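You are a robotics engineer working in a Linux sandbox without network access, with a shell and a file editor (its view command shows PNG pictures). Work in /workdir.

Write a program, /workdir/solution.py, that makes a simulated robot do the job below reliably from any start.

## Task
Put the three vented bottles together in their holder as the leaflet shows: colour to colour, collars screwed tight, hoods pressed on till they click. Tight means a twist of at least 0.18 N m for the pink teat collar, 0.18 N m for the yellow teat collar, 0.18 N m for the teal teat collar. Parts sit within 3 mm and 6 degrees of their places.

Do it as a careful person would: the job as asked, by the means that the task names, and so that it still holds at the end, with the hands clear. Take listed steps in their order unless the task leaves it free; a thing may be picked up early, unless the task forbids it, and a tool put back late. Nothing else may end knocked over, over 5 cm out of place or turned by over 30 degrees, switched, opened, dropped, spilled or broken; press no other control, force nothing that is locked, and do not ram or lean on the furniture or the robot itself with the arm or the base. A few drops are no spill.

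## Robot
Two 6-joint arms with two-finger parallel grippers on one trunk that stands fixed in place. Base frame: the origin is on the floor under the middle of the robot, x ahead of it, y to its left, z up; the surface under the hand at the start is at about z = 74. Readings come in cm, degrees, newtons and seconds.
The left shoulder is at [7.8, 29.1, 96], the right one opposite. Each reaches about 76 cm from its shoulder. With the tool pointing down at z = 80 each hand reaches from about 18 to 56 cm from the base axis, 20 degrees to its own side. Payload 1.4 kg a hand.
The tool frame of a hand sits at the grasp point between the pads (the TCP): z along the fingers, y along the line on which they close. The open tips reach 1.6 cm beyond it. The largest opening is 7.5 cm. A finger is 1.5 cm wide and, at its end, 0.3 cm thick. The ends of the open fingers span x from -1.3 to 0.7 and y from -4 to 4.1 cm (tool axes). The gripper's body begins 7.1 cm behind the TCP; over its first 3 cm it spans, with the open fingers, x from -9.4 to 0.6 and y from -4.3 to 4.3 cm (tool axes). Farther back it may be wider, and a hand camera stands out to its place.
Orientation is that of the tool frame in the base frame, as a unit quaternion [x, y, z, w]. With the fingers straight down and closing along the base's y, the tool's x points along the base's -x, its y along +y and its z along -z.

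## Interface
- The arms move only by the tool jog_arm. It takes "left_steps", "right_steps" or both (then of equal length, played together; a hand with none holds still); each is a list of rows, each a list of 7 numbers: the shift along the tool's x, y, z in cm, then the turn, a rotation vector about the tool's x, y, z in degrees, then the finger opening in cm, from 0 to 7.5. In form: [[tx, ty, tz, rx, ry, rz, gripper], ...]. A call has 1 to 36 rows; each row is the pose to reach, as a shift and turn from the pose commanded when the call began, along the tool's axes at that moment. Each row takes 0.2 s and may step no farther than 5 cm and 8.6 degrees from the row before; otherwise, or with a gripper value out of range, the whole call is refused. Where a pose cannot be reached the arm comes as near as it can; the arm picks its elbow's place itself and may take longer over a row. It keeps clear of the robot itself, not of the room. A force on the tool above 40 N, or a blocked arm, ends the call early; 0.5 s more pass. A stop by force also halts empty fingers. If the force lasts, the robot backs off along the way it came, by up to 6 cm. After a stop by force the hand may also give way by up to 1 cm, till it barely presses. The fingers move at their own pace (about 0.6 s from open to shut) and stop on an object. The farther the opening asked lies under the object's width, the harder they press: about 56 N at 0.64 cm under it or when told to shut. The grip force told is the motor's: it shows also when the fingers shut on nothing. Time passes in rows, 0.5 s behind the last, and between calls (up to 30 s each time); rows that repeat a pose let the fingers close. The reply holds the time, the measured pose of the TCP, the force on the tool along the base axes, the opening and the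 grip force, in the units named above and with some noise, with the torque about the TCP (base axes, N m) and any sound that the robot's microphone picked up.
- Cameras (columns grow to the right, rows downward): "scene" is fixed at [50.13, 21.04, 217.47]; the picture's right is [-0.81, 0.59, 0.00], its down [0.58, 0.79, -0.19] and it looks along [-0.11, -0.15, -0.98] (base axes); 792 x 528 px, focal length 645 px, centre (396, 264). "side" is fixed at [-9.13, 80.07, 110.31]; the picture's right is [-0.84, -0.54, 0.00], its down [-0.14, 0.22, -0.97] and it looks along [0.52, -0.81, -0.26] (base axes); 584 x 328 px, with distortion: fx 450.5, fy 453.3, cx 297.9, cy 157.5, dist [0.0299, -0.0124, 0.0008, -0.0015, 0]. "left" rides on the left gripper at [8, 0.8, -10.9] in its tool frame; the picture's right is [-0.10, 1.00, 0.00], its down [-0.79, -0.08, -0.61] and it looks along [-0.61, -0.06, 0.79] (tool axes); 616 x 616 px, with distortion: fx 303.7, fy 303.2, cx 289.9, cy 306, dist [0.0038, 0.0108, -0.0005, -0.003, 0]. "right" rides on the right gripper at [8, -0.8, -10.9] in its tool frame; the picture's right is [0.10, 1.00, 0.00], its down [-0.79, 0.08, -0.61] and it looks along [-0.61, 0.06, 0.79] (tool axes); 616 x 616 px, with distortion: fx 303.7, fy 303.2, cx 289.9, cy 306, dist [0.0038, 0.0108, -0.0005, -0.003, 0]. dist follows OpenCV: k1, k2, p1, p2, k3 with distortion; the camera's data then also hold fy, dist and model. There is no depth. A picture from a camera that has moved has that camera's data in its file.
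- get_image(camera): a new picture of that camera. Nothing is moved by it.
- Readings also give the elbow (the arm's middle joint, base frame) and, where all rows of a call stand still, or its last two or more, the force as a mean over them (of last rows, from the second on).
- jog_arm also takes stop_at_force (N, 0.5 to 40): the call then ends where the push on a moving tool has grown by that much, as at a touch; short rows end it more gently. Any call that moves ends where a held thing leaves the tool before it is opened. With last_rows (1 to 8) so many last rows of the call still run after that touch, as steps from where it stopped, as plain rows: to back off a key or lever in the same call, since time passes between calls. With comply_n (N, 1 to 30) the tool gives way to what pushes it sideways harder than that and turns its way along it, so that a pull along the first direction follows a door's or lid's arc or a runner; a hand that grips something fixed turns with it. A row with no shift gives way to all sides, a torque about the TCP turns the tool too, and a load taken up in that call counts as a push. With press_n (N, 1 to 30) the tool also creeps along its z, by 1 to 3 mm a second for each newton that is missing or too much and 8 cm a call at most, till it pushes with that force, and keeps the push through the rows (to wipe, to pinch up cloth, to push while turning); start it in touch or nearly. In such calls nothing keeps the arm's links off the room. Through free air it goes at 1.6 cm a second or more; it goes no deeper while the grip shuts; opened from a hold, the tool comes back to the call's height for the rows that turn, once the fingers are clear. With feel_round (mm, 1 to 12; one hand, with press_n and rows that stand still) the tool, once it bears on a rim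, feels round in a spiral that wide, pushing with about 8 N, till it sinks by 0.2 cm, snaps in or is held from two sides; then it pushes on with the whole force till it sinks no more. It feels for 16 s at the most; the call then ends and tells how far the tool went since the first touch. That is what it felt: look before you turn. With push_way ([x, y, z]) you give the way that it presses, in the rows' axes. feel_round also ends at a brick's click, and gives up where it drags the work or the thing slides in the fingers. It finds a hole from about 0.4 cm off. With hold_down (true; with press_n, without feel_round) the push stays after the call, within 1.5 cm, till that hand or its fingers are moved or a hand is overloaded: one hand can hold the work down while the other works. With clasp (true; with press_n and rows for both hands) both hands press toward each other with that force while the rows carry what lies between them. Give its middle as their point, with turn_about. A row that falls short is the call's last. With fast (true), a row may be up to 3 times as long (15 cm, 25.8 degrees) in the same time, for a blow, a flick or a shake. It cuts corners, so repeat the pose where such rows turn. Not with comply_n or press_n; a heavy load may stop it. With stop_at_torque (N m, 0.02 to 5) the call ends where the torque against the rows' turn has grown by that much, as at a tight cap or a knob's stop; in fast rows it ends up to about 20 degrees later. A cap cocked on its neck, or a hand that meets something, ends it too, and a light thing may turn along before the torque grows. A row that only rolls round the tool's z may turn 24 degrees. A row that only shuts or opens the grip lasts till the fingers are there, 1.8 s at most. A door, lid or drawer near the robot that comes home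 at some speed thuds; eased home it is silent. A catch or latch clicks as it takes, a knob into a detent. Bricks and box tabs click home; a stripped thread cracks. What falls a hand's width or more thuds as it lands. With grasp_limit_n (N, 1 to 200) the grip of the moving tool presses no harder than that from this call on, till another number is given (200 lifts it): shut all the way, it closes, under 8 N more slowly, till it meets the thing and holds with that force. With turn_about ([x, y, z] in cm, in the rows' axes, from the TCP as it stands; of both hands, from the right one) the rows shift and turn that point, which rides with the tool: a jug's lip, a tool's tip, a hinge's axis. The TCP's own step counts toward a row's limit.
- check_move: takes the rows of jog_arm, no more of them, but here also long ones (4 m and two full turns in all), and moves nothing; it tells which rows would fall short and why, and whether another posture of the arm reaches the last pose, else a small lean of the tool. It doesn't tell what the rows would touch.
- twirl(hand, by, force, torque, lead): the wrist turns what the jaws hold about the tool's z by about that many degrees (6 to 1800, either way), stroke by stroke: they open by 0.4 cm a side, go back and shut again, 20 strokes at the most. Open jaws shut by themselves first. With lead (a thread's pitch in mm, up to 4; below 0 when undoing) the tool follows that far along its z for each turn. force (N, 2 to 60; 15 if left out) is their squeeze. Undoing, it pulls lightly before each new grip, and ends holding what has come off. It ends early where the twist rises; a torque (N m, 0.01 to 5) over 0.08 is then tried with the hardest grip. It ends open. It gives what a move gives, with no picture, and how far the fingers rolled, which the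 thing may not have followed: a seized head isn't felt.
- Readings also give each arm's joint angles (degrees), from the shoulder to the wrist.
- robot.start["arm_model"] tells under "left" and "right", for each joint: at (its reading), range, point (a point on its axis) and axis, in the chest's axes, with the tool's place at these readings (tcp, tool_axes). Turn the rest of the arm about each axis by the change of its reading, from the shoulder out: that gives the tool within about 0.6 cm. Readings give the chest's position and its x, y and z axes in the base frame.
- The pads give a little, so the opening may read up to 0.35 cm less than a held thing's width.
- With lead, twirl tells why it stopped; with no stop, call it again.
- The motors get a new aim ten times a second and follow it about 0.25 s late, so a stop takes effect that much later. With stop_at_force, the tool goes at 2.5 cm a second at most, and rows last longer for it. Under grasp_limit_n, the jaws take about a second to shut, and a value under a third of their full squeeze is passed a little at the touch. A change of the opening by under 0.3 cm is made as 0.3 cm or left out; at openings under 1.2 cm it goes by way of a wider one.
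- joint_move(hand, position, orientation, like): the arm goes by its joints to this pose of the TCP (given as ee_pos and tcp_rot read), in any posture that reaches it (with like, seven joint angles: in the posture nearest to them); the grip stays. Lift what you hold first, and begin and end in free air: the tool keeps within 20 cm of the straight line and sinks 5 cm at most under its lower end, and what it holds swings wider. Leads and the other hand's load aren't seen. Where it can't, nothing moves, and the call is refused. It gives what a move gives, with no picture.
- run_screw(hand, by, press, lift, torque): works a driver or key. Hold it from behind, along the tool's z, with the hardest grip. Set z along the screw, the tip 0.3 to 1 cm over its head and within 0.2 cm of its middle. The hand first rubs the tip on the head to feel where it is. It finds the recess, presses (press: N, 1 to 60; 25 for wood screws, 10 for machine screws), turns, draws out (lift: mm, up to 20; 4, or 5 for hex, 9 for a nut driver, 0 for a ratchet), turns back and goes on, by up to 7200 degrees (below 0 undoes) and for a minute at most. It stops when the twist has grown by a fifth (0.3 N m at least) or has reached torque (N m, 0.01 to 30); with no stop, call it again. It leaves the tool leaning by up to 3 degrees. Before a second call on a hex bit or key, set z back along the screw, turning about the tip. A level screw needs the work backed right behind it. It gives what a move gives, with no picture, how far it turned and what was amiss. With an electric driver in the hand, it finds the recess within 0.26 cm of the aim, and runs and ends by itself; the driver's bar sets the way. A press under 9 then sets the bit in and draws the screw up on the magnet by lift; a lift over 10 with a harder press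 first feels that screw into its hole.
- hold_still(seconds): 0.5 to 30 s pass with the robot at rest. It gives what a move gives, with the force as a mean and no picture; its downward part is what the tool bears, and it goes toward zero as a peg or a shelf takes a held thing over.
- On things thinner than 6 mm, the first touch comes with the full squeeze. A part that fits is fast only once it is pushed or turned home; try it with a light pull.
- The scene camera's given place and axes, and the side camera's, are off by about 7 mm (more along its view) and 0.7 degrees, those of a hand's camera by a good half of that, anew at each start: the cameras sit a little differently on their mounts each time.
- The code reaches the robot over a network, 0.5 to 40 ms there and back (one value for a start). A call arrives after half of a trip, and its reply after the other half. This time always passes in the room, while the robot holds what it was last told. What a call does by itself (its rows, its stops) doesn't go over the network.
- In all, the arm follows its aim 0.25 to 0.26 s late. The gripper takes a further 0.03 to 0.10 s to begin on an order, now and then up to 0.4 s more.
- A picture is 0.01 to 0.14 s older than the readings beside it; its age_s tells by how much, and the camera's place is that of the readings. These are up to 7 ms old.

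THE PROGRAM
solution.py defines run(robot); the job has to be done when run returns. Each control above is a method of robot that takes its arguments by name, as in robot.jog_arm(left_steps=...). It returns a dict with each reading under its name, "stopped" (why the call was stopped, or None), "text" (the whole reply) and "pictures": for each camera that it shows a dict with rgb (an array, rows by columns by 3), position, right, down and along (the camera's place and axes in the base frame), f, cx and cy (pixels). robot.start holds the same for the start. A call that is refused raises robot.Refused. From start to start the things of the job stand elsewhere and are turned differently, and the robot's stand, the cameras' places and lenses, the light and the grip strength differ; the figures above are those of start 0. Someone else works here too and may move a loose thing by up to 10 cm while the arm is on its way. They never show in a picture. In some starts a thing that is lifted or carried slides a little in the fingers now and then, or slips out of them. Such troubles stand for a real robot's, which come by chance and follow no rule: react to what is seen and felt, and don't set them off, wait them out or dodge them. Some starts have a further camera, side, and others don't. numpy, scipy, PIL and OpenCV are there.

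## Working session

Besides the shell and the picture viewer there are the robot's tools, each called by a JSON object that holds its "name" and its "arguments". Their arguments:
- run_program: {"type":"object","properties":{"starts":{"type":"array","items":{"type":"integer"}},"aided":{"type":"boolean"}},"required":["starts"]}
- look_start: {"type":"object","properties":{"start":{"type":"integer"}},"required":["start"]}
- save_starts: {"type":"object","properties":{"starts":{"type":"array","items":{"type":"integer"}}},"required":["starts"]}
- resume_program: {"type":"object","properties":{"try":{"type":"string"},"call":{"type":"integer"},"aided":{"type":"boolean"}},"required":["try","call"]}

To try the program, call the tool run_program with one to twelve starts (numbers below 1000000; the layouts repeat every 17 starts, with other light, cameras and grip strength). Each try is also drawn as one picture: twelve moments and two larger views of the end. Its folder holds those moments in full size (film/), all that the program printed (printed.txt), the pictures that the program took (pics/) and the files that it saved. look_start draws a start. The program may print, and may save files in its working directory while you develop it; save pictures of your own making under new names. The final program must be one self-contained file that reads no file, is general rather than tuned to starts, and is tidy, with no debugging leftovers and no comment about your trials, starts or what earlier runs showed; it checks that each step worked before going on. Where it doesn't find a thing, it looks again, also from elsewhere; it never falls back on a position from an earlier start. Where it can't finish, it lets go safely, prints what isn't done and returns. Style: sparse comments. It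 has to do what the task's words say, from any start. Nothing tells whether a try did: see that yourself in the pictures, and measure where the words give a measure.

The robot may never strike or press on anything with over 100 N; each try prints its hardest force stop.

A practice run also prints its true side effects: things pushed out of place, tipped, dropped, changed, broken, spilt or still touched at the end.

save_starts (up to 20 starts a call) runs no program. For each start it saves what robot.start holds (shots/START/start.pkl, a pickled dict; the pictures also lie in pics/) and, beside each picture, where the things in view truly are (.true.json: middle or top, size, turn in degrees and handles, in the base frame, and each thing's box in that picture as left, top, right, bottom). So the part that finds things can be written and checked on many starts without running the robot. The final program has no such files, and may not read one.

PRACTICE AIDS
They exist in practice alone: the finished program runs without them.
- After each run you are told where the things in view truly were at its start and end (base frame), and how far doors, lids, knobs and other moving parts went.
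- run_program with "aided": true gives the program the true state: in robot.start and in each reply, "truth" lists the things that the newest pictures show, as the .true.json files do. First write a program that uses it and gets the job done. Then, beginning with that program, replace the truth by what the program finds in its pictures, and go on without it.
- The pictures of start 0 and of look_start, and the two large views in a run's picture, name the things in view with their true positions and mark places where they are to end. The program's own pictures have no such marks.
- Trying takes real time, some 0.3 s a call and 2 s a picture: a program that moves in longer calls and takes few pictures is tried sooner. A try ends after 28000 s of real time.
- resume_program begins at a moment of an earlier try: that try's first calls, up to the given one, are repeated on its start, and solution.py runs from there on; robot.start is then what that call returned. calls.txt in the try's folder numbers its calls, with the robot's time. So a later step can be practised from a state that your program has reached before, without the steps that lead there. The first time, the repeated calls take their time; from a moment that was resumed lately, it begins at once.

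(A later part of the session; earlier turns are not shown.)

```bash
cd /workdir/dev; cat p8_job.py main.py dbg.py mk.sh load.py t_seat.py ed.py
```

```text
# ---------------------------------------------------------------- the job

THREAD_TURN, THREAD_PITCH = 660, 0.4
TIGHT = 0.38


class Job(Scene):
    def plan(self, part):
        """The arm and tool axes with which a part can be both picked up and set in its place."""
        kind = part.kind
        pinch, seat = part.point(kind.pinch), np.r_[self.hole(part.colour), kind.seat + kind.pinch]
        for arm in sorted(self.arms, key=lambda arm: arm.distance(pinch)):
            options = []
            for lean in range(15, 50, 5):
                cost, heading = self.stance(arm, lambda h: pinching(pinch, attitude(h, lean)), self.headroom(part),
                                            kind.opening, [part])
                if heading is not None:
                    cost += self.stance(arm, lambda h: pinching(seat, attitude(h, lean)), kind.rim + 1.8 - kind.seat,
                                        kind.opening, self.stack(part.colour) + [part], self.holder[2])[0]
                    options.append((cost + ((lean - 25) / 12) ** 2, heading, lean))
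            if options and min(options)[0] < np.inf:
                note('   plan', part, arm.name, np.array(min(options)), arm.azimuth(pinch), arm.distance(pinch))  #D
                return arm, attitude(*min(options)[1:])
        raise Trouble(f"no hand can take the {part} to its place")

    @staticmethod
    def headroom(part):
        return 9.8 if part.kind is VENT else part.height - part.kind.pinch + 2.2

    def pick(self, part):
        kind = part.kind
        for _ in range(4):
            if part.foot is None:
                self.search(part)
            arm, axes = self.plan(part)
            arm.width, expected = kind.opening, part.foot
            self.travel(arm, *pinching(part.point(part.height + 2.2), axes))
            view = self.clear_view(self.look(arm), part)
            seen, quality = fit_part(view, part, [1, 1, 0.12, 1, 1], 0.8, lowest=STAND_TOP if kind is VENT else 0)
            note('   pick', part, seen.foot - part.foot, quality, off(seen))  #D
            if quality < 0.5:
                self.search(part, expected)
                continue
            part.foot = seen.foot
            if np.linalg.norm(seen.foot - expected) < 1:
                break
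        else:
            raise Trouble(f"the {part} does not stay where it is seen")
        position = pinching(part.point(kind.pinch), axes)[0]
        self.creep(arm, position + (part.height - kind.pinch + 1) * UP, axes)
        self.creep(arm, position, axes)
        self.grip(arm, 0, kind.squeeze)
        note('   grip', arm.tool()[0] - position, arm.opening)  #D
        if abs(arm.opening - kind.width) > 0.45:
            self.let_go(arm, part)
            raise Trouble(f"the {part} was not gripped")
        position, axes = arm.tool()
        arm.take(part, part.foot - axes[:, 1] * ((part.point(kind.pinch) - position) @ axes[:, 1]), part.axis)
        self.rise(arm, 9.8 if kind is VENT else 4)
        return arm

    def let_go(self, arm, part):
        """Opens the hand and draws it up clear of a part."""
        arm.held = None
        self.grip(arm, part.kind.opening)
        top = max(other.point(other.height)[2] for other in self.stack(part.colour) + [part]
                  if np.linalg.norm(other.foot[:2] - part.foot[:2]) < 2)
        self.rise(arm, max(top + 3 - arm.tool()[0][2], 3))

    def put(self, arm):
        """Lines the held part up over its place by sight, lowers it and lets go."""
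        part = arm.held
        kind, stack = part.kind, self.stack(part.colour)

        def hover(seat):
            _, heading = self.stance(arm, lambda h: arm.carrying(np.r_[seat, kind.seat], h), kind.rim + 1.3 - kind.seat,
                                     kind.opening, stack, self.holder[2])
            if heading is None:
                raise Trouble(f"the {part} cannot be brought to its place as it is held")
            self.travel(arm, *arm.carrying(np.r_[seat, kind.rim + 1.2], heading))
            return heading

        heading = hover(self.hole(part.colour))
        for attempt in range(6):
            view = self.look(arm)
            self.see_held(arm, view)
            seat = self.see_seat(view, part.colour)
            miss = np.linalg.norm(part.foot[:2] - seat)
            note('   over', part, part.foot[:2] - seat, part.foot[2] - kind.rim, tilt_of(part.axis), off(part, seat))  #D
            if attempt and miss < (0.3 if kind is VENT else 0.12) + 0.03 * attempt and tilt_of(part.axis) < 2.5:
                break
            if miss > 1.5 or arm.solve(*arm.carrying(np.r_[seat, kind.rim + 1.3], heading), margin=1) is None:
                heading = hover(seat)
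            self.settle(arm, *arm.carrying(np.r_[seat, kind.rim + 1.0], heading))
        else:
            raise Trouble(f"the {part} cannot be lined up")
        self.lower(arm)
        self.let_go(arm, part)
        self.check(arm, part)

    def lower(self, arm):
        """Lowers the held part into its place; where it hangs up, tries again a little to the side."""
        part, kind, (position, axes) = arm.held, arm.held.kind, arm.tool(arm.goal)
        position = position - (position + axes @ arm.hold[0])[2] * UP
        ahead, across = rot([0, 0, heading_of(axes)])[:, :2].T
        stages = [(kind.rim - 1.0, 0), (kind.seat + 0.25, 0) if kind is VENT else (kind.seat, 2)]
        for forward, side in ((0, 0), (0.2, 0), (-0.2, 0), (0.1, 0.2), (0.1, -0.2), (0.4, 0)):
            aim = position + forward * ahead + side * across
            if forward:
                self.settle(arm, aim + (stages[0][0] + 1.5) * UP, axes)
            while stages:
                height, push = stages[0]
                self.creep(arm, aim + height * UP, axes, 0.7, push)
                note('   down', forward, side, part.foot[2] - height, arm.force)  #D
                if part.foot[2] > height + (0.38 if kind is COLLAR else 0.55):
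                    break
                stages.pop(0)
            else:
                return self.play(arm, [arm.goal])
            self.creep(arm, aim + (stages[0][0] + 1.5) * UP, axes)
        self.creep(arm, position + (kind.rim + 1.5) * UP, axes)
        raise Trouble(f"the {part} does not go down into its place")

    def check(self, arm, part):
        """Looks whether a part sits in its place, and notes it as placed or loose."""
        view = self.look(arm)
        part.placed = False
        seat = self.see_seat(view, part.colour)
        expected = (self.whole(part.colour) if part.kind is BOTTLE else part).at(np.r_[seat, part.kind.seat])
        lowest = VENT.rim if part.kind is VENT else HOLDER_TOP + 0.3
        seen, quality = fit_part(self.clear_view(view, expected), expected, [0.2, 0.2, 0.4, 3, 3], 0.6, lowest=lowest)
        shift = seen.point(part.kind.pinch) - expected.point(part.kind.pinch)
        note('   check', part, shift, tilt_of(seen.axis), quality, off(part.at(seen.foot, seen.axis)))  #D
        part.foot, part.axis = seen.foot, seen.axis
        if quality < 0.45 or np.linalg.norm(shift[:2]) > 0.5 or abs(shift[2]) > 0.5 or tilt_of(seen.axis) > 7:
            raise Trouble(f"the {part} does not sit in its place")
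        part.placed = True
        self.set_holder(self.holder)

    def install(self, part):
        arm = next((arm for arm in self.arms if arm.held is part), None) or self.pick(part)
        self.put(arm)

    def turning(self, arm, point, lean, first, last, step=6):
        """Joint angles that turn the pinch about a vertical through a point, between two headings."""
        path = [None]
        for heading in np.linspace(first, last, int(abs(last - first) / step) + 2):
            path.append(arm.solve(*pinching(point, attitude(heading, lean)), path[-1], margin=1))
            if path[-1] is None:
                raise Trouble(f"the {arm.name} hand cannot turn there")
        return path[1:]

    def screw(self, collar):
        """Runs a collar down its thread in the holder, then tightens it with the other hand on the bottle."""
        bottle = self.parts["bottle", collar.colour]
        point = np.r_[self.hole(collar.colour), COLLAR.seat + COLLAR.pinch]
        arm = min(self.arms, key=lambda arm: arm.distance(point))
        azimuth = arm.azimuth(point)
        for lean, span in ((20, 70), (25, 70), (25, 55), (30, 55), (30, 40), (35, 40), (35, 25)):
            poses = [pinching(point, attitude(azimuth + offset, lean)) for offset in np.linspace(-span, span, 9)]
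            ends = [arm.solve(*poses[k]) for k in (0, -1)] + [arm.solve(poses[-1][0] + 7 * UP, poses[-1][1])]
            if (all(joints is not None for joints in ends) and min(ends[0][2], ends[1][2]) > 45
                    and self.room(arm, poses, 6.5, self.stack(collar.colour)).min() > 0.8):
                break
        first, last = azimuth + span, azimuth - span
        note('   screw', arm.name, lean, span, arm.distance(point))  #D
        arm.width = 6.5
        self.travel(arm, *pinching(point + 6.3 * UP, attitude(first, lean)))
        point[:2] = self.see_seat(self.look(arm), collar.colour)
        self.settle(arm, *pinching(point + 5.5 * UP, attitude(first, lean)), 0.15)
        self.creep(arm, *pinching(point - collar.sunk * UP, attitude(first, lean)))
        while True:
            self.grip(arm, 0)
            if abs(arm.opening - COLLAR.width) > 0.35:
                self.let_go(arm, collar)
                raise Trouble(f"the {collar} was not gripped for turning")
            stroke = np.clip(THREAD_TURN - collar.turned, 30, 2 * span)
            path = self.turning(arm, point - collar.sunk * UP, lean, first, first - stroke)
            self.play(arm, path[:1] * 3 + path + path[-1:] * 4, [4, 8] + [11] * (len(path) + 2) + [6, 0, 0])
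            collar.turned += stroke
            collar.sunk = min(collar.turned / 360 * THREAD_PITCH, 0.6)
            note('   stroke', collar.turned, arm.tool()[0] + arm.tool()[1][:, 2] - point, arm.torque)  #D
            if collar.turned >= THREAD_TURN:
                break
            self.grip(arm, 6.5)
            path = self.turning(arm, point - collar.sunk * UP, lean, last, first, 7.5)
            self.play(arm, path + path[-1:])
        arm.take(bottle, bottle.foot, UP)
        bottle.placed = False
        mark('run down ' + collar.colour)  #D
        self.tighten(arm, collar)

    def tighten(self, arm, collar):
        bottle, helper = arm.held, self.other(arm)
        self.rise(arm, 4.5, 1.0)
        self.see_held(arm, self.look(arm))
        foot = np.array([30.0, arm.side * 8, 91.5])
        heading = arm.azimuth(foot) + 20
        self.travel(arm, *arm.carrying(foot, heading))
        axes = attitude(helper.azimuth(foot), 80)
        helper.width = OPEN
        self.cross(helper, *pinching(bottle.point(2.2) - 7 * axes[:, 2], axes))
        seen, quality = fit_part(self.look(helper), self.whole(bottle.colour), [1, 1, 1, 2, 2], 1.2)
        note('   meet', seen.foot - bottle.foot, seen.axis, quality, off(bottle.at(seen.foot, seen.axis)))  #D
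        if quality < 0.35:
            raise Trouble(f"the {helper.name} hand does not see the {bottle}")
        self.creep(helper, *pinching(seen.point(2.2) - 4 * axes[:, 2], axes))
        self.creep(helper, *pinching(seen.point(2.2), axes))
        self.grip(helper, 0, 35)
        note('   helper', helper.opening, helper.force, arm.force)  #D
        mark('both ' + collar.colour)  #D
        if abs(helper.opening - BOTTLE.width) < 0.45:
            collar.fast = self.twist(arm, collar)
        self.grip(helper, OPEN)
        self.creep(helper, *pinching(seen.point(2.2) - 7 * axes[:, 2], axes), 2)
        self.park(helper)
        self.put(arm)
        if not collar.fast:
            raise Trouble(f"the {collar} has not come tight")

    def twist(self, arm, collar):
        """Turns the held collar by small steps until both wrists feel that it is tight."""
        def moment(hand):
            return hand.torque[2] - np.cross(hand.tool()[1][:, 2], hand.force)[2] / 100

        def turn(angle):
            self.play(arm, [arm.solve(*pinching(point, rot([0, 0, -angle]) @ axes), arm.goal, margin=0.5)] * 3)

        helper, (position, axes) = self.other(arm), arm.tool(arm.goal)
        point, angle, idle, tight = position + axes[:, 2], 0.0, moment(helper), False
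        while not tight and angle < 70:
            angle += 2.5 if moment(arm) < TIGHT / 2 else 1.0
            turn(angle)
            tight = moment(arm) > TIGHT and idle - moment(helper) > 0.27 or moment(arm) > 0.65
            note('   twist', angle, moment(arm), idle - moment(helper), arm.force, helper.force, wrap(heading_of(arm.tool()[1]) - heading_of(axes)))  #D
        note(turns(collar))  #D
        turn(angle - 4)
        return tight

    def press(self, hood):
        """Pushes on the top of a hood with the shut fingers until it clicks."""
        top = hood.point(hood.height)
        arm = min(self.arms, key=lambda arm: arm.distance(top))

        def touching(point, axes):
            return point - axes @ [0.5, 0, 1.55], axes

        options = []
        for lean in range(10, 36, 5):
            cost, heading = self.stance(arm, lambda h: touching(top, attitude(h, lean)), 3.5, 0, self.stack(hood.colour),
                                        self.holder[2])
            options.append((cost + ((lean - 10) / 10) ** 2, lean, heading))
        cost, lean, heading = min(options)
        if heading is None:
            raise Trouble(f"no hand can press on the {hood}")
        axes, arm.width = attitude(heading, lean), OPEN
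        self.travel(arm, *touching(top + 3 * UP, axes))
        top[:2] = self.see_seat(self.look(arm), hood.colour)
        self.grip(arm, 0, 20)
        self.settle(arm, *touching(top + 1.2 * UP, axes), 0.12)
        self.creep(arm, *touching(top, axes), 0.5)
        self.heard, force = "", 4
        while force < 24 and not hood.fast:
            force += 2.5
            self.play(arm, [arm.goal] * 4, force)
            hood.fast = "snap" in self.heard or "click" in self.heard
            note('   press', lean, force, arm.force, arm.tool()[0] - touching(top, axes)[0], hood.fast)  #D
        self.play(arm, [arm.goal] * 4, np.linspace(force, 0, 4))
        self.rise(arm, 3)
        self.grip(arm, OPEN)
        self.check(arm, hood)
        if not hood.fast:
            raise Trouble(f"the {hood} has not clicked")

    def recover(self):
        """Gets both hands into free air after a step went wrong."""
        for arm in self.arms:
            if arm.held and arm.opening < arm.held.kind.width / 2:
                arm.held = None
            if arm.adrift:
                position, axes = arm.tool()
                self.resync(arm, position + 1.0 * UP, axes)

    def persist(self, step, part):
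        mark(f'{step.__name__} {part.name} {part.colour}')  #D
        for _ in range(3):
            try:
                return step(part)
            except (Trouble, self.robot.Refused) as trouble:
                print(f"Trying again: {trouble}.")
                inspect(part)  #D
                self.recover()
        raise Trouble(f"gave up on the {part}")

    def work(self):
        if self.holder is None:  #D
            self.prepare()
            for side, names in ((-1, ("collar", "hood")), (1, ("bottle", "vent"))):
                self.survey([part for part in self.parts.values() if part.name in names], self.places(side))
        for name in KINDS:
            for colour in self.order(name):
                part = self.parts[name, colour]
                if not part.placed:
                    self.persist(self.install, part)
                if name in ("collar", "hood") and not part.fast:
                    self.persist(self.screw if name == "collar" else self.press, part)
        for arm in self.arms:
            self.park(arm)

    def order(self, name):
        """The colours, from the hole farthest from the side on which these parts wait."""
        sides = [part.foot[1] for part in self.known() if part.name == name and not part.placed]
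        return sorted(COLOURS, key=lambda colour: self.hole(colour)[1] * np.sign(sum(sides)))
def experiment(g, spy):
    g.work()


import pickle, time, traceback, base64, zlib
np.set_printoptions(precision=2, suppress=True, linewidth=220)
LOG = []
STATE = None
FIRST = 0
def note(*a):
    print(f'[{len(LOG)+FIRST}]', *[round(float(v),2) if isinstance(v,(float,np.floating)) else str(v).replace('np.float64','') for v in a])
def snapshot(rig):
    return pickle.dumps({k: v for k, v in rig.__dict__.items() if k not in ('robot', 'heard')})
class Spy:
    def __init__(s, robot):
        s.robot = robot; s.start = robot.start; s.Refused = robot.Refused; s.rig=None
        s.T = {}; s.V = []; s.take(robot.start); s.marks = {}
    def take(s, r):
        for t in r.get('truth', []): s.T[t['name']] = dict(t, at=len(LOG))
        if r['pictures']: s.V = r.get('truth', [])
    def __getattr__(s, name):
        def f(**kw):
            r = getattr(s.robot, name)(**kw)
            s.take(r)
            lite = {k: v for k, v in r.items() if k != 'pictures'}
            lite['pictures'] = {c: {k: v for k, v in p.items() if k != 'rgb'} for c, p in r['pictures'].items()}
            st = None if s.rig is None else {a.name: dict(aim=a.aim.copy(), joints=a.joints.copy(), error=a.error.copy(), mount=a.mount, opening=a.opening) for a in s.rig.arms}
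            if st: st['holder'] = s.rig.holder; st['rig'] = snapshot(s.rig) if name == 'get_image' else None
            LOG.append((name, kw, lite, st))
            ex = [l for l in r['text'].split('\n') if not l.startswith(('left_','right_','chest','time','left joints','right joints','taken','every row','stops so far'))]
            if ex and name != 'check_move': note(name, *ex)
            return r
        return f
    def true(s, name):
        return [t for n, t in s.T.items() if name in n]
    def tell(s, *names):
        for n in names:
            for t in s.true(n): note('   TRUE', t['name'], t['centre'], 'yaw', t['yaw'], 'tilt', t['tilt'], t['foot_top_z'], '' if t['at'] == len(LOG) - 1 else 'OLD')
    def mark(s, tag):
        s.marks[tag] = (len(LOG) + FIRST, snapshot(s.rig)); note('MARK', tag)
def dump(spy):
    pickle.dump(dict(start=START, log=LOG, holder=spy.rig.holder, marks=spy.marks, first=FIRST), open('log.pkl', 'wb'))
def show(arm, tag=''):
    p, R = arm.tool()
    note(tag, arm.name, 'p', p, 'qerr', arm.joints - arm.aim, 'F', arm.force, 'T', arm.torque, 'w', arm.opening, arm.squeeze)
class _U(pickle.Unpickler):
    def find_class(s, m, n):
        return globals()[n] if n in ('Arm', 'Part') else super().find_class(m, n)
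class _P(pickle.Pickler):
    pass
def snapshot(rig):
    def plain(v):
        if type(v).__name__ in ('Arm', 'Part'): return ('__obj__', type(v).__name__, id(v), plain({k: x for k, x in v.__dict__.items() if k != 'sights'}))
        if isinstance(v, dict): return {k: plain(x) for k, x in v.items()}
        if isinstance(v, (list, tuple)): return type(v)(plain(x) for x in v)
        return v
    return pickle.dumps(plain({k: v for k, v in rig.__dict__.items() if k not in ('robot', 'heard')}))
def restore(data):
    seen = {}
    def make(v):
        if isinstance(v, tuple) and len(v) == 4 and isinstance(v[0], str) and v[0] == '__obj__':
            if v[2] not in seen:
                o = seen[v[2]] = object.__new__(globals()[v[1]]); o.__dict__.update(make(v[3]))
            return seen[v[2]]
        if isinstance(v, dict): return {k: make(x) for k, x in v.items()}
        if isinstance(v, (list, tuple)): return type(v)(make(x) for x in v)
        return v
    return make(pickle.loads(data))
def run(robot):
    global START, SPY
    SPY = spy = Spy(robot); START = dict(robot.start)
    if STATE:
        rig = object.__new__(RIG); rig.__dict__.update(restore(zlib.decompress(base64.b64decode(STATE)))); rig.robot = spy; rig.heard = ''
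        START = None
    else: rig = RIG(spy)
    spy.rig = rig
    try: experiment(rig, spy)
    except Exception: print(traceback.format_exc())
    finally: dump(spy)
RIG = globals().get('Job', Rig)

NAMES = {'bottle': '%s vented bottle', 'collar': '%s teat collar', 'hood': '%s bottle hood', 'vent': 'vent tube%.0s'}
def truth_of(part):
    c = [t for t in SPY.V if t['name'] == NAMES[part.name] % part.colour]
    return min(c, key=lambda t: np.linalg.norm(part.point(part.height / 2) - t['centre'])) if c and part.foot is not None else None
def off(part, seat=None):
    t = truth_of(part)
    if not t: return ''
    h = SPY.true('holder')[0]
    if seat is not None:
        b = [x for x in SPY.V if x['name'] == NAMES['bottle'] % part.colour]
        ref = b[0]['centre'][:2] if b and part.name != 'bottle' else on_holder([*h['centre'][:2], h['yaw']], [HOLE_AT[part.colour], 0, 0])[:2]
        return f"TRUE miss {np.array(t['centre'][:2]) - ref} tilt {t['tilt']} foot {t['foot_top_z'][0]}"
    g = SPY.rig.holder
    p = on_holder([*h['centre'][:2], h['yaw']], (part.point(part.height / 2) - on_holder(g, [0, 0, 0])) @ rot([0, 0, g[2]]))
    return f"ERR {p - t['centre']} tilt {t['tilt']}"
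def turns(collar):
    if not SPY.T: return ''
    SPY.get_image(camera='scene' if not SIDE else 'side')
    c, b = [SPY.true(NAMES[n] % collar.colour)[0] for n in ('collar', 'bottle')]
    return f"TRUE rel {wrap(c['yaw'] - b['yaw'])} bottle {b['yaw']} {b['centre']} tilt {b['tilt']} dz {c['centre'][2] - b['centre'][2]:.1f} age {len(LOG) - 1 - c['at']} {len(LOG) - 1 - b['at']}"
SIDE = False
def mark(tag): SPY.mark(tag)

def inspect(part):
    SPY.get_image(camera='scene')
    for t in SPY.V:
        if t['name'] == NAMES[part.name] % part.colour: note('   TRUE', t['name'], t['centre'], 'yaw', t['yaw'], 'tilt', t['tilt'], t['foot_top_z'])
    for a in SPY.rig.arms: show(a)
#!/bin/sh
# mk.sh exp.py [run mark]
cd /workdir/dev; cat p[0-9]_*.py dbg.py $1 > ../solution.py
if [ -n "$2" ]; then python3 - "$2" "$3" >> ../solution.py <<'EOP'
import sys,glob,pickle,zlib,base64
d=glob.glob(f'/workdir/runs/{sys.argv[1]}*')[0]; n,s=pickle.load(open(d+'/log.pkl','rb'))['marks'][sys.argv[2]]
print(f"\nSTATE={base64.b64encode(zlib.compress(s)).decode()!r}\nFIRST={n}"); print('resume',d,'call',n,file=sys.stderr)
EOP
fi
python3 -m py_compile ../solution.py; date
import glob,pickle,sys,os
for f in sorted(glob.glob('/workdir/dev/p[0-9]_*.py')): exec(compile(open(f).read(),f,'exec'))
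np.set_printoptions(precision=2, suppress=True, linewidth=220)
def note(*a): print(*a)
class Run:
    def __init__(s,d):
        s.d=d if '/' in d else glob.glob(f'/workdir/runs/{d}*')[0]; s.L=pickle.load(open(s.d+'/log.pkl','rb')); s.log=s.L['log']; s.start=s.L['start'] or pickle.load(open('/workdir/shots/%s/start.pkl'%s.d.split('start')[-1],'rb'))
        s.files=sorted(f for f in glob.glob(s.d+'/pics/*.png') if not os.path.basename(f).startswith('000'))
        s.idx=[i for i,l in enumerate(s.log) if l[0]=='get_image']
        s.files=s.files[len(s.files)-len(s.idx):]
        s.arms={n:Arm(n,s.start) for n in ('left','right')}
        s.by={int(os.path.basename(f)[:3]):(f,i) for f,i in zip(s.files,s.idx)}
    def truth(s,n=None):
        T={t['name']:t for t in s.start.get('truth',[])}
        for l in s.log[:(s.by[n][1]+1 if n else 0)]:
            T.update({t['name']:t for t in l[2].get('truth',[])})
        return T
    def view(s,n,final=True):
        f,i=s.by[n]; name,kw,r,st=s.log[i]; cam=kw['camera']
        pic=dict(r['pictures'][cam]); pic['rgb']=cv2.imread(f)[...,::-1]
        if cam in s.arms:
            a=s.arms[cam]; k=s.log[-1][3][cam] if final else st[cam]
            a.joints=st[cam]['joints']; a.error=k['error']; a.mount=k['mount']; a.opening=st[cam]['opening']
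            v=View(pic); a.mark(v); v.arm=a; v.tool=a.tool()
        else: v=View(pic)
        v.raw=pic['rgb']
        return v
def draw(v,items,centre=None,half=80,S=5):
    im=cv2.resize(np.ascontiguousarray(v.raw[...,::-1]),None,fx=S,fy=S,interpolation=cv2.INTER_CUBIC)
    im=(255*(im/255.)**0.7).astype(np.uint8)
    for px,col in items:
        for p in px: cv2.circle(im,tuple(np.round((p+.5)*S-.5).astype(int).clip(-9999,9999).tolist()),1,col,-1)
    if centre is not None:
        im=np.pad(im,((half*S,)*2,(half*S,)*2,(0,0))); c=np.round(centre*S).astype(int).clip(0,[im.shape[1]-2*half*S,im.shape[0]-2*half*S])
        im=im[c[1]:c[1]+2*half*S,c[0]:c[0]+2*half*S]
    return im
def sheet(ims,cols,out='/workdir/view/a.png'):
    H=max(i.shape[0] for i in ims);W=max(i.shape[1] for i in ims)
    ims=[np.pad(i,((0,H-i.shape[0]),(0,W-i.shape[1]),(0,0))) for i in ims]
    while len(ims)%cols: ims.append(ims[0]*0)
    cv2.imwrite(out,np.vstack([np.hstack(ims[i:i+cols]) for i in range(0,len(ims),cols)]))

def off(*a): return ''
def mark(*a): pass
def turns(*a): return ''
def pic_at(r,call): return min(r.by,key=lambda k:abs(r.by[k][1]+1+r.L['first']-call))
exec(open('/workdir/dev/load.py').read())
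exec(open('/workdir/dev/dbg.py').read().replace('def run(','def _run(').replace('def note(','def _note('))
def at(r,call):
    n=pic_at(r,call); i=r.by[n][1]; name,kw,rep,st=r.log[i]
    g=object.__new__(Job); g.__dict__.update(restore(st['rig']))
    for p in g.parts.values(): p.profile=p.kind.profile
    class S: pass
    global SPY
    SPY=S(); SPY.V=rep.get('truth',[]); SPY.T=r.truth(n); SPY.rig=g; SPY.true=lambda name:[t for k,t in SPY.T.items() if name in k]
    pic=dict(rep['pictures'][kw['camera']]); pic['rgb']=cv2.imread(r.by[n][0])[...,::-1]; v=View(pic); v.raw=pic['rgb']
    arm=getattr(g,kw['camera'],None)
    if arm: arm.mark(v)
    return g,arm,v
def over(v,p,col):
    ax=upright(p.axis); return [(v.project(e[0]@ax.T+p.foot),col) for e in contour(p.profile,p.paint,ax.T@(v.position-p.foot))]
if __name__=='__main__' and len(sys.argv)>1:
    r=Run('018'); ims=[]
    for call,c in ((167,'pink'),(172,'pink'),(181,'pink'),(226,'pink'),(247,'yellow'),(253,'yellow'),(307,'yellow'),(329,'teal'),(333,'teal'),(403,'teal'),(422,'pink'),(424,'pink')):
        g,arm,v=at(r,call); print(call)
        if arm.held: g.see_held(arm,v)
        g.see_seat(v,c); w=g.whole(c)
        ims.append(draw(v,over(v,w,(0,255,0)),v.project(w.point(9)),170,1))
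    sheet(ims,4)
def sub(f,a,b,n=1):
    s=open(f).read(); assert s.count(a)>=1,(f,a); assert n==0 or s.count(a)==1,(f,a,s.count(a)); open(f,'w').write(s.replace(a,b))
def between(f,a,b,new):
    s=open(f).read(); i=s.index(a); j=s.index(b,i+1) if b else len(s); open(f,'w').write(s[:i]+new+s[j:])
```

```bash
cd /workdir/runs; for s in 1 2 4 5 6 7 8 9 10 11 12 13; do echo "== $s: $(wc -l < 020_start$s/calls.txt) calls"; grep -n "Trying again\|Traceback\|Trouble\|slid\|slip\|heard" 020_start$s/printed.txt | grep -v "snap" | cut -c1-220 | head -20; done
```

```text
== 1: 484 calls
== 2: 504 calls
== 4: 295 calls
255:Trying again: the pink collar does not sit in its place.
383:Trying again: the pink collar is nowhere to be seen.
487:Trying again: the pink collar is nowhere to be seen.
491:Traceback (most recent call last):
502:    raise Trouble(f"gave up on the {part}")
503:<run_path>.Trouble: gave up on the pink collar
== 5: 576 calls
270:Trying again: the teal bottle is nowhere to be seen.
== 6: 602 calls
489:Trying again: the right hand stopped short: out of reach.
497:Trying again: the right hand stopped short: out of reach.
== 7: 277 calls
296:Trying again: the teal bottle is nowhere to be seen.
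578:Trying again: the vent for the teal bottle does not go down into its place.
617:Trying again: the vent for the teal bottle does not go down into its place.
653:Trying again: the vent for the teal bottle does not go down into its place.
659:Traceback (most recent call last):
670:    raise Trouble(f"gave up on the {part}")
671:<run_path>.Trouble: gave up on the vent for the teal bottle
== 8: 490 calls
== 9: 317 calls
336:Trying again: the right hand stopped short: out of reach.
344:Trying again: the right hand stopped short: out of reach.
352:Trying again: the right hand stopped short: out of reach.
356:Traceback (most recent call last):
367:    raise Trouble(f"gave up on the {part}")
368:<run_path>.Trouble: gave up on the teal collar
== 10: 520 calls
165:Trying again: the vent for the pink bottle was not gripped.
219:Trying again: the pink collar does not sit in its place.
436:Trying again: the pink hood does not sit in its place.
== 11: 353 calls
488:Trying again: the right hand stopped short: out of reach.
496:Trying again: the right hand stopped short: out of reach.
504:Trying again: the right hand stopped short: out of reach.
508:Traceback (most recent call last):
519:    raise Trouble(f"gave up on the {part}")
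520:<run_path>.Trouble: gave up on the teal collar
== 12: 501 calls
== 13: 137 calls
257:Trying again: the teal bottle is nowhere to be seen.
419:Trying again: the teal bottle is nowhere to be seen.
581:Trying again: the teal bottle is nowhere to be seen.
585:Traceback (most recent call last):
596:    raise Trouble(f"gave up on the {part}")
597:<run_path>.Trouble: gave up on the teal bottle
```

```bash
cd /workdir/runs; grep -v "cross\|settle" 020_start4/printed.txt | cut -c1-230 | tail -90
```

```text
[271]       at pink collar None [] 
[271]       at yellow collar [ 28.7  -13.08  74.  ] [(0.62)] ERR [ 0.46 -0.01 -0.02] tilt 0
[271]       at teal collar [ 34.91 -19.72  74.  ] [(0.52), (0.86)] ERR [-0.23  0.95 -0.02] tilt 0
[271]       at pink hood [ 49.86 -18.1   74.  ] [(1.0), (0.84), (1.0), (1.0)] ERR [-0.28  1.27  0.  ] tilt 0
[271]       at yellow hood [ 52.32 -37.63  74.  ] [(1.0)] ERR [ 0.78 -0.46  0.  ] tilt 0
[271]       at teal hood [ 57.71 -20.92  74.  ] [(1.0), (1.0), (1.0)] ERR [-0.73  1.65  0.  ] tilt 0
[273]       at pink collar None [] 
[273]       at yellow collar [ 28.7  -13.08  74.  ] [(0.62)] ERR [ 0.46 -0.01 -0.02] tilt 0
[273]       at teal collar [ 34.91 -19.72  74.  ] [(0.52), (0.86)] ERR [-0.23  0.95 -0.02] tilt 0
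[273]       at pink hood [ 49.86 -18.1   74.  ] [(1.0), (0.84), (1.0), (1.0)] ERR [-0.28  1.27  0.  ] tilt 0
[273]       at yellow hood [ 52.32 -37.63  74.  ] [(1.0)] ERR [ 0.78 -0.46  0.  ] tilt 0
[273]       at teal hood [ 57.71 -20.92  74.  ] [(1.0), (1.0), (1.0)] ERR [-0.73  1.65  0.  ] tilt 0
[275]       at pink collar None [] 
[275]       at yellow collar [ 28.7  -13.08  74.  ] [(0.62)] ERR [ 0.46 -0.01 -0.02] tilt 0
[275]       at teal collar [ 34.91 -19.72  74.  ] [(0.52), (0.86)] ERR [-0.23  0.95 -0.02] tilt 0
[275]       at pink hood [ 49.86 -18.1   74.  ] [(1.0), (0.84), (1.0), (1.0)] ERR [-0.28  1.27  0.  ] tilt 0
[275]       at yellow hood [ 52.32 -37.63  74.  ] [(1.0)] ERR [ 0.78 -0.46  0.  ] tilt 0
[275]       at teal hood [ 57.71 -20.92  74.  ] [(1.0), (1.0), (1.0)] ERR [-0.73  1.65  0.  ] tilt 0
[277]       at pink collar None [] 
[277]       at yellow collar [ 28.41 -12.83  74.  ] [(0.62), (0.86)] ERR [ 0.16  0.23 -0.02] tilt 0
[277]       at teal collar [ 35.05 -20.04  74.  ] [(0.52), (0.86), (0.91)] ERR [-0.1   0.63 -0.02] tilt 0
[277]       at pink hood [ 49.9  -18.32  74.  ] [(1.0), (0.84), (1.0), (1.0), (0.66)] ERR [-0.25  1.05  0.  ] tilt 0
[277]       at yellow hood [ 52.32 -37.63  74.  ] [(1.0)] ERR [ 0.78 -0.46  0.  ] tilt 0
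[277]       at teal hood [ 57.93 -21.39  74.  ] [(1.0), (1.0), (1.0), (1.0), (1.0)] ERR [-0.51  1.18  0.  ] tilt 0
[279]       at pink collar None [] 
[279]       at yellow collar [ 28.35 -12.84  74.  ] [(0.62), (0.86), (0.88)] ERR [ 0.11  0.23 -0.02] tilt 0
[279]       at teal collar [ 35.05 -20.17  74.  ] [(0.52), (0.86), (0.91), (0.85)] ERR [-0.09  0.49 -0.02] tilt 0
[279]       at pink hood [ 49.92 -18.51  74.  ] [(1.0), (0.84), (1.0), (1.0), (0.66), (1.0)] ERR [-0.22  0.86  0.  ] tilt 0
[279]       at yellow hood [ 52.32 -37.63  74.  ] [(1.0)] ERR [ 0.78 -0.46  0.  ] tilt 0
[279]       at teal hood [ 57.98 -21.55  74.  ] [(1.0), (1.0), (1.0), (1.0), (1.0), (1.0)] ERR [-0.46  1.02  0.  ] tilt 0
[282]       at pink collar None [] 
[282]       at yellow collar [ 28.61 -13.06  74.  ] [(0.62), (0.86), (0.88), (0.7)] ERR [ 0.37  0.   -0.02] tilt 0
[282]       at teal collar [ 35.37 -20.48  74.  ] [(0.52), (0.86), (0.91), (0.85), (0.73)] ERR [ 0.23  0.18 -0.02] tilt 0
[282]       at pink hood [ 50.2 -18.8  74. ] [(1.0), (0.84), (1.0), (1.0), (0.66), (1.0), (0.91)] ERR [0.06 0.57 0.  ] tilt 0
[282]       at yellow hood [ 52.41 -37.72  74.  ] [(1.0), (0.49)] ERR [ 0.87 -0.55  0.  ] tilt 0
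[282]       at teal hood [ 58.35 -21.85  74.  ] [(1.0), (1.0), (1.0), (1.0), (1.0), (1.0), (1.0)] ERR [-0.09  0.72  0.  ] tilt 0
[284]       at pink collar None [] 
[284]       at yellow collar [ 28.74 -13.13  74.  ] [(0.62), (0.86), (0.88), (0.7), (0.72)] ERR [ 0.5  -0.07 -0.02] tilt 0
[284]       at teal collar [ 35.53 -20.62  74.  ] [(0.52), (0.86), (0.91), (0.85), (0.73), (0.69)] ERR [ 0.39  0.04 -0.02] tilt 0
[284]       at pink hood [ 50.43 -19.02  74.  ] [(1.0), (0.84), (1.0), (1.0), (0.66), (1.0), (0.91), (0.96)] ERR [0.29 0.35 0.  ] tilt 0
[284]       at yellow hood [ 52.46 -37.66  74.  ] [(1.0), (0.49), (0.99)] ERR [ 0.93 -0.49  0.  ] tilt 0
[284]       at teal hood [ 58.64 -22.09  74.  ] [(1.0), (1.0), (1.0), (1.0), (1.0), (1.0), (1.0), (0.98)] ERR [0.2  0.49 0.  ] tilt 0
[286]       at pink collar None [(0.46)] 
[286]       at yellow collar [ 28.77 -13.15  74.  ] [(0.62), (0.86), (0.88), (0.7), (0.72), (0.72)] ERR [ 0.53 -0.08 -0.02] tilt 0
[286]       at teal collar [ 35.58 -20.67  74.  ] [(0.52), (0.86), (0.91), (0.85), (0.73), (0.69), (0.67)] ERR [ 0.44 -0.   -0.02] tilt 0
[286]       at pink hood [ 50.51 -19.12  74.  ] [(1.0), (0.84), (1.0), (1.0), (0.66), (1.0), (0.91), (0.96), (1.0)] ERR [0.37 0.25 0.  ] tilt 0
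[286]       at yellow hood [ 52.4  -37.58  74.  ] [(1.0), (0.49), (0.99), (0.93)] ERR [ 0.86 -0.41  0.  ] tilt 0
[286]       at teal hood [ 58.76 -22.19  74.  ] [(1.0), (1.0), (1.0), (1.0), (1.0), (1.0), (1.0), (0.98), (1.0)] ERR [0.31 0.38 0.  ] tilt 0
[288]       at pink collar None [(0.46)] 
[288]       at yellow collar [ 28.77 -13.15  74.  ] [(0.62), (0.86), (0.88), (0.7), (0.72), (0.72)] ERR [ 0.53 -0.08 -0.02] tilt 0
[288]       at teal collar [ 35.58 -20.67  74.  ] [(0.52), (0.86), (0.91), (0.85), (0.73), (0.69), (0.67)] ERR [ 0.44 -0.   -0.02] tilt 0
[288]       at pink hood [ 50.65 -19.29  74.  ] [(1.0), (0.84), (1.0), (1.0), (0.66), (1.0), (0.91), (0.96), (1.0), (0.94)] ERR [0.5  0.08 0.  ] tilt 0
[288]       at yellow hood [ 52.44 -37.74  74.  ] [(1.0), (0.49), (0.99), (0.93), (1.0)] ERR [ 0.91 -0.57  0.  ] tilt 0
[288]       at teal hood [ 58.92 -22.39  74.  ] [(1.0), (1.0), (1.0), (1.0), (1.0), (1.0), (1.0), (0.98), (1.0), (0.98)] ERR [0.48 0.19 0.  ] tilt 0
[290]       at pink collar None [(0.46)] 
[290]       at yellow collar [ 28.77 -13.15  74.  ] [(0.62), (0.86), (0.88), (0.7), (0.72), (0.72)] ERR [ 0.53 -0.08 -0.02] tilt 0
[290]       at teal collar [ 35.67 -20.82  74.  ] [(0.52), (0.86), (0.91), (0.85), (0.73), (0.69), (0.67), (0.74)] ERR [ 0.53 -0.15 -0.02] tilt 0
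[290]       at pink hood [ 50.72 -19.41  74.  ] [(1.0), (0.84), (1.0), (1.0), (0.66), (1.0), (0.91), (0.96), (1.0), (0.94), (0.94)] ERR [ 0.58 -0.04  0.  ] tilt 0
[290]       at yellow hood [ 52.48 -37.84  74.  ] [(1.0), (0.49), (0.99), (0.93), (1.0), (0.98)] ERR [ 0.94 -0.67  0.  ] tilt 0
[290]       at teal hood [ 59.01 -22.52  74.  ] [(1.0), (1.0), (1.0), (1.0), (1.0), (1.0), (1.0), (0.98), (1.0), (0.98), (0.97)] ERR [0.57 0.06 0.  ] tilt 0
[292]       at pink collar None [(0.63)] 
[292]       at yellow collar [ 28.76 -13.12  74.  ] [(0.62), (0.86), (0.88), (0.7), (0.72), (0.72), (0.68)] ERR [ 0.51 -0.06 -0.02] tilt 0
[292]       at teal collar [ 35.65 -20.78  74.  ] [(0.52), (0.86), (0.91), (0.85), (0.73), (0.69), (0.67), (0.74), (0.75)] ERR [ 0.51 -0.11 -0.02] tilt 0
[292]       at pink hood [ 50.71 -19.4   74.  ] [(1.0), (0.84), (1.0), (1.0), (0.66), (1.0), (0.91), (0.96), (1.0), (0.94), (0.94), (0.97)] ERR [ 0.57 -0.03  0.  ] tilt 0
[292]       at yellow hood [ 52.42 -37.74  74.  ] [(1.0), (0.49), (0.99), (0.93), (1.0), (0.98), (0.85)] ERR [ 0.88 -0.56  0.  ] tilt 0
[292]       at teal hood [ 59.02 -22.51  74.  ] [(1.0), (1.0), (1.0), (1.0), (1.0), (1.0), (1.0), (0.98), (1.0), (0.98), (0.97), (1.0)] ERR [0.57 0.07 0.  ] tilt 0
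[294]       at pink collar None [(0.63)] 
[294]       at yellow collar [ 28.73 -13.13  74.  ] [(0.62), (0.86), (0.88), (0.7), (0.72), (0.72), (0.68), (0.66)] ERR [ 0.49 -0.06 -0.02] tilt 0
[294]       at teal collar [ 35.63 -20.78  74.  ] [(0.52), (0.86), (0.91), (0.85), (0.73), (0.69), (0.67), (0.74), (0.75), (0.68)] ERR [ 0.49 -0.11 -0.02] tilt 0
[294]       at pink hood [ 50.69 -19.41  74.  ] [(1.0), (0.84), (1.0), (1.0), (0.66), (1.0), (0.91), (0.96), (1.0), (0.94), (0.94), (0.97), (0.93)] ERR [ 0.55 -0.03  0.  ] tilt 0
[294]       at yellow hood [ 52.42 -37.74  74.  ] [(1.0), (0.49), (0.99), (0.93), (1.0), (0.98), (0.85)] ERR [ 0.88 -0.56  0.  ] tilt 0
[294]       at teal hood [ 59.01 -22.52  74.  ] [(1.0), (1.0), (1.0), (1.0), (1.0), (1.0), (1.0), (0.98), (1.0), (0.98), (0.97), (1.0), (0.73)] ERR [0.57 0.06 0.  ] tilt 0
Trying again: the pink collar is nowhere to be seen.
[295]    TRUE pink teat collar [41.0, 7.0, 87.4] yaw 118.0 tilt 43 [83.3, 91.5]
[295]  left p [ 27.9   40.12 101.14] qerr [-0.01 -0.37 -0.12  0.26 -0.19 -0.2 ] F [1.8 1.1 1. ] T [-0.01  0.02 -0.02] w 7.04 0.0
[295]  right p [ 27.14 -16.91 103.13] qerr [-0.58  0.58 -0.86  0.42 -0.5   0.37] F [3.  1.5 1.8] T [ 0.07 -0.01  0.03] w 6.99 0.0
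Traceback (most recent call last):
  File "solution.py", line 1533, in run
    try: experiment(rig, spy)
         ~~~~~~~~~~^^^^^^^^^^
  File "solution.py", line 1567, in experiment
    g.work()
    ~~~~~~^^
  File "solution.py", line 1449, in work
    self.persist(self.install, part)
    ~~~~~~~~~~~~^^^^^^^^^^^^^^^^^^^^
  File "solution.py", line 1438, in persist
    raise Trouble(f"gave up on the {part}")
<run_path>.Trouble: gave up on the pink collar
```

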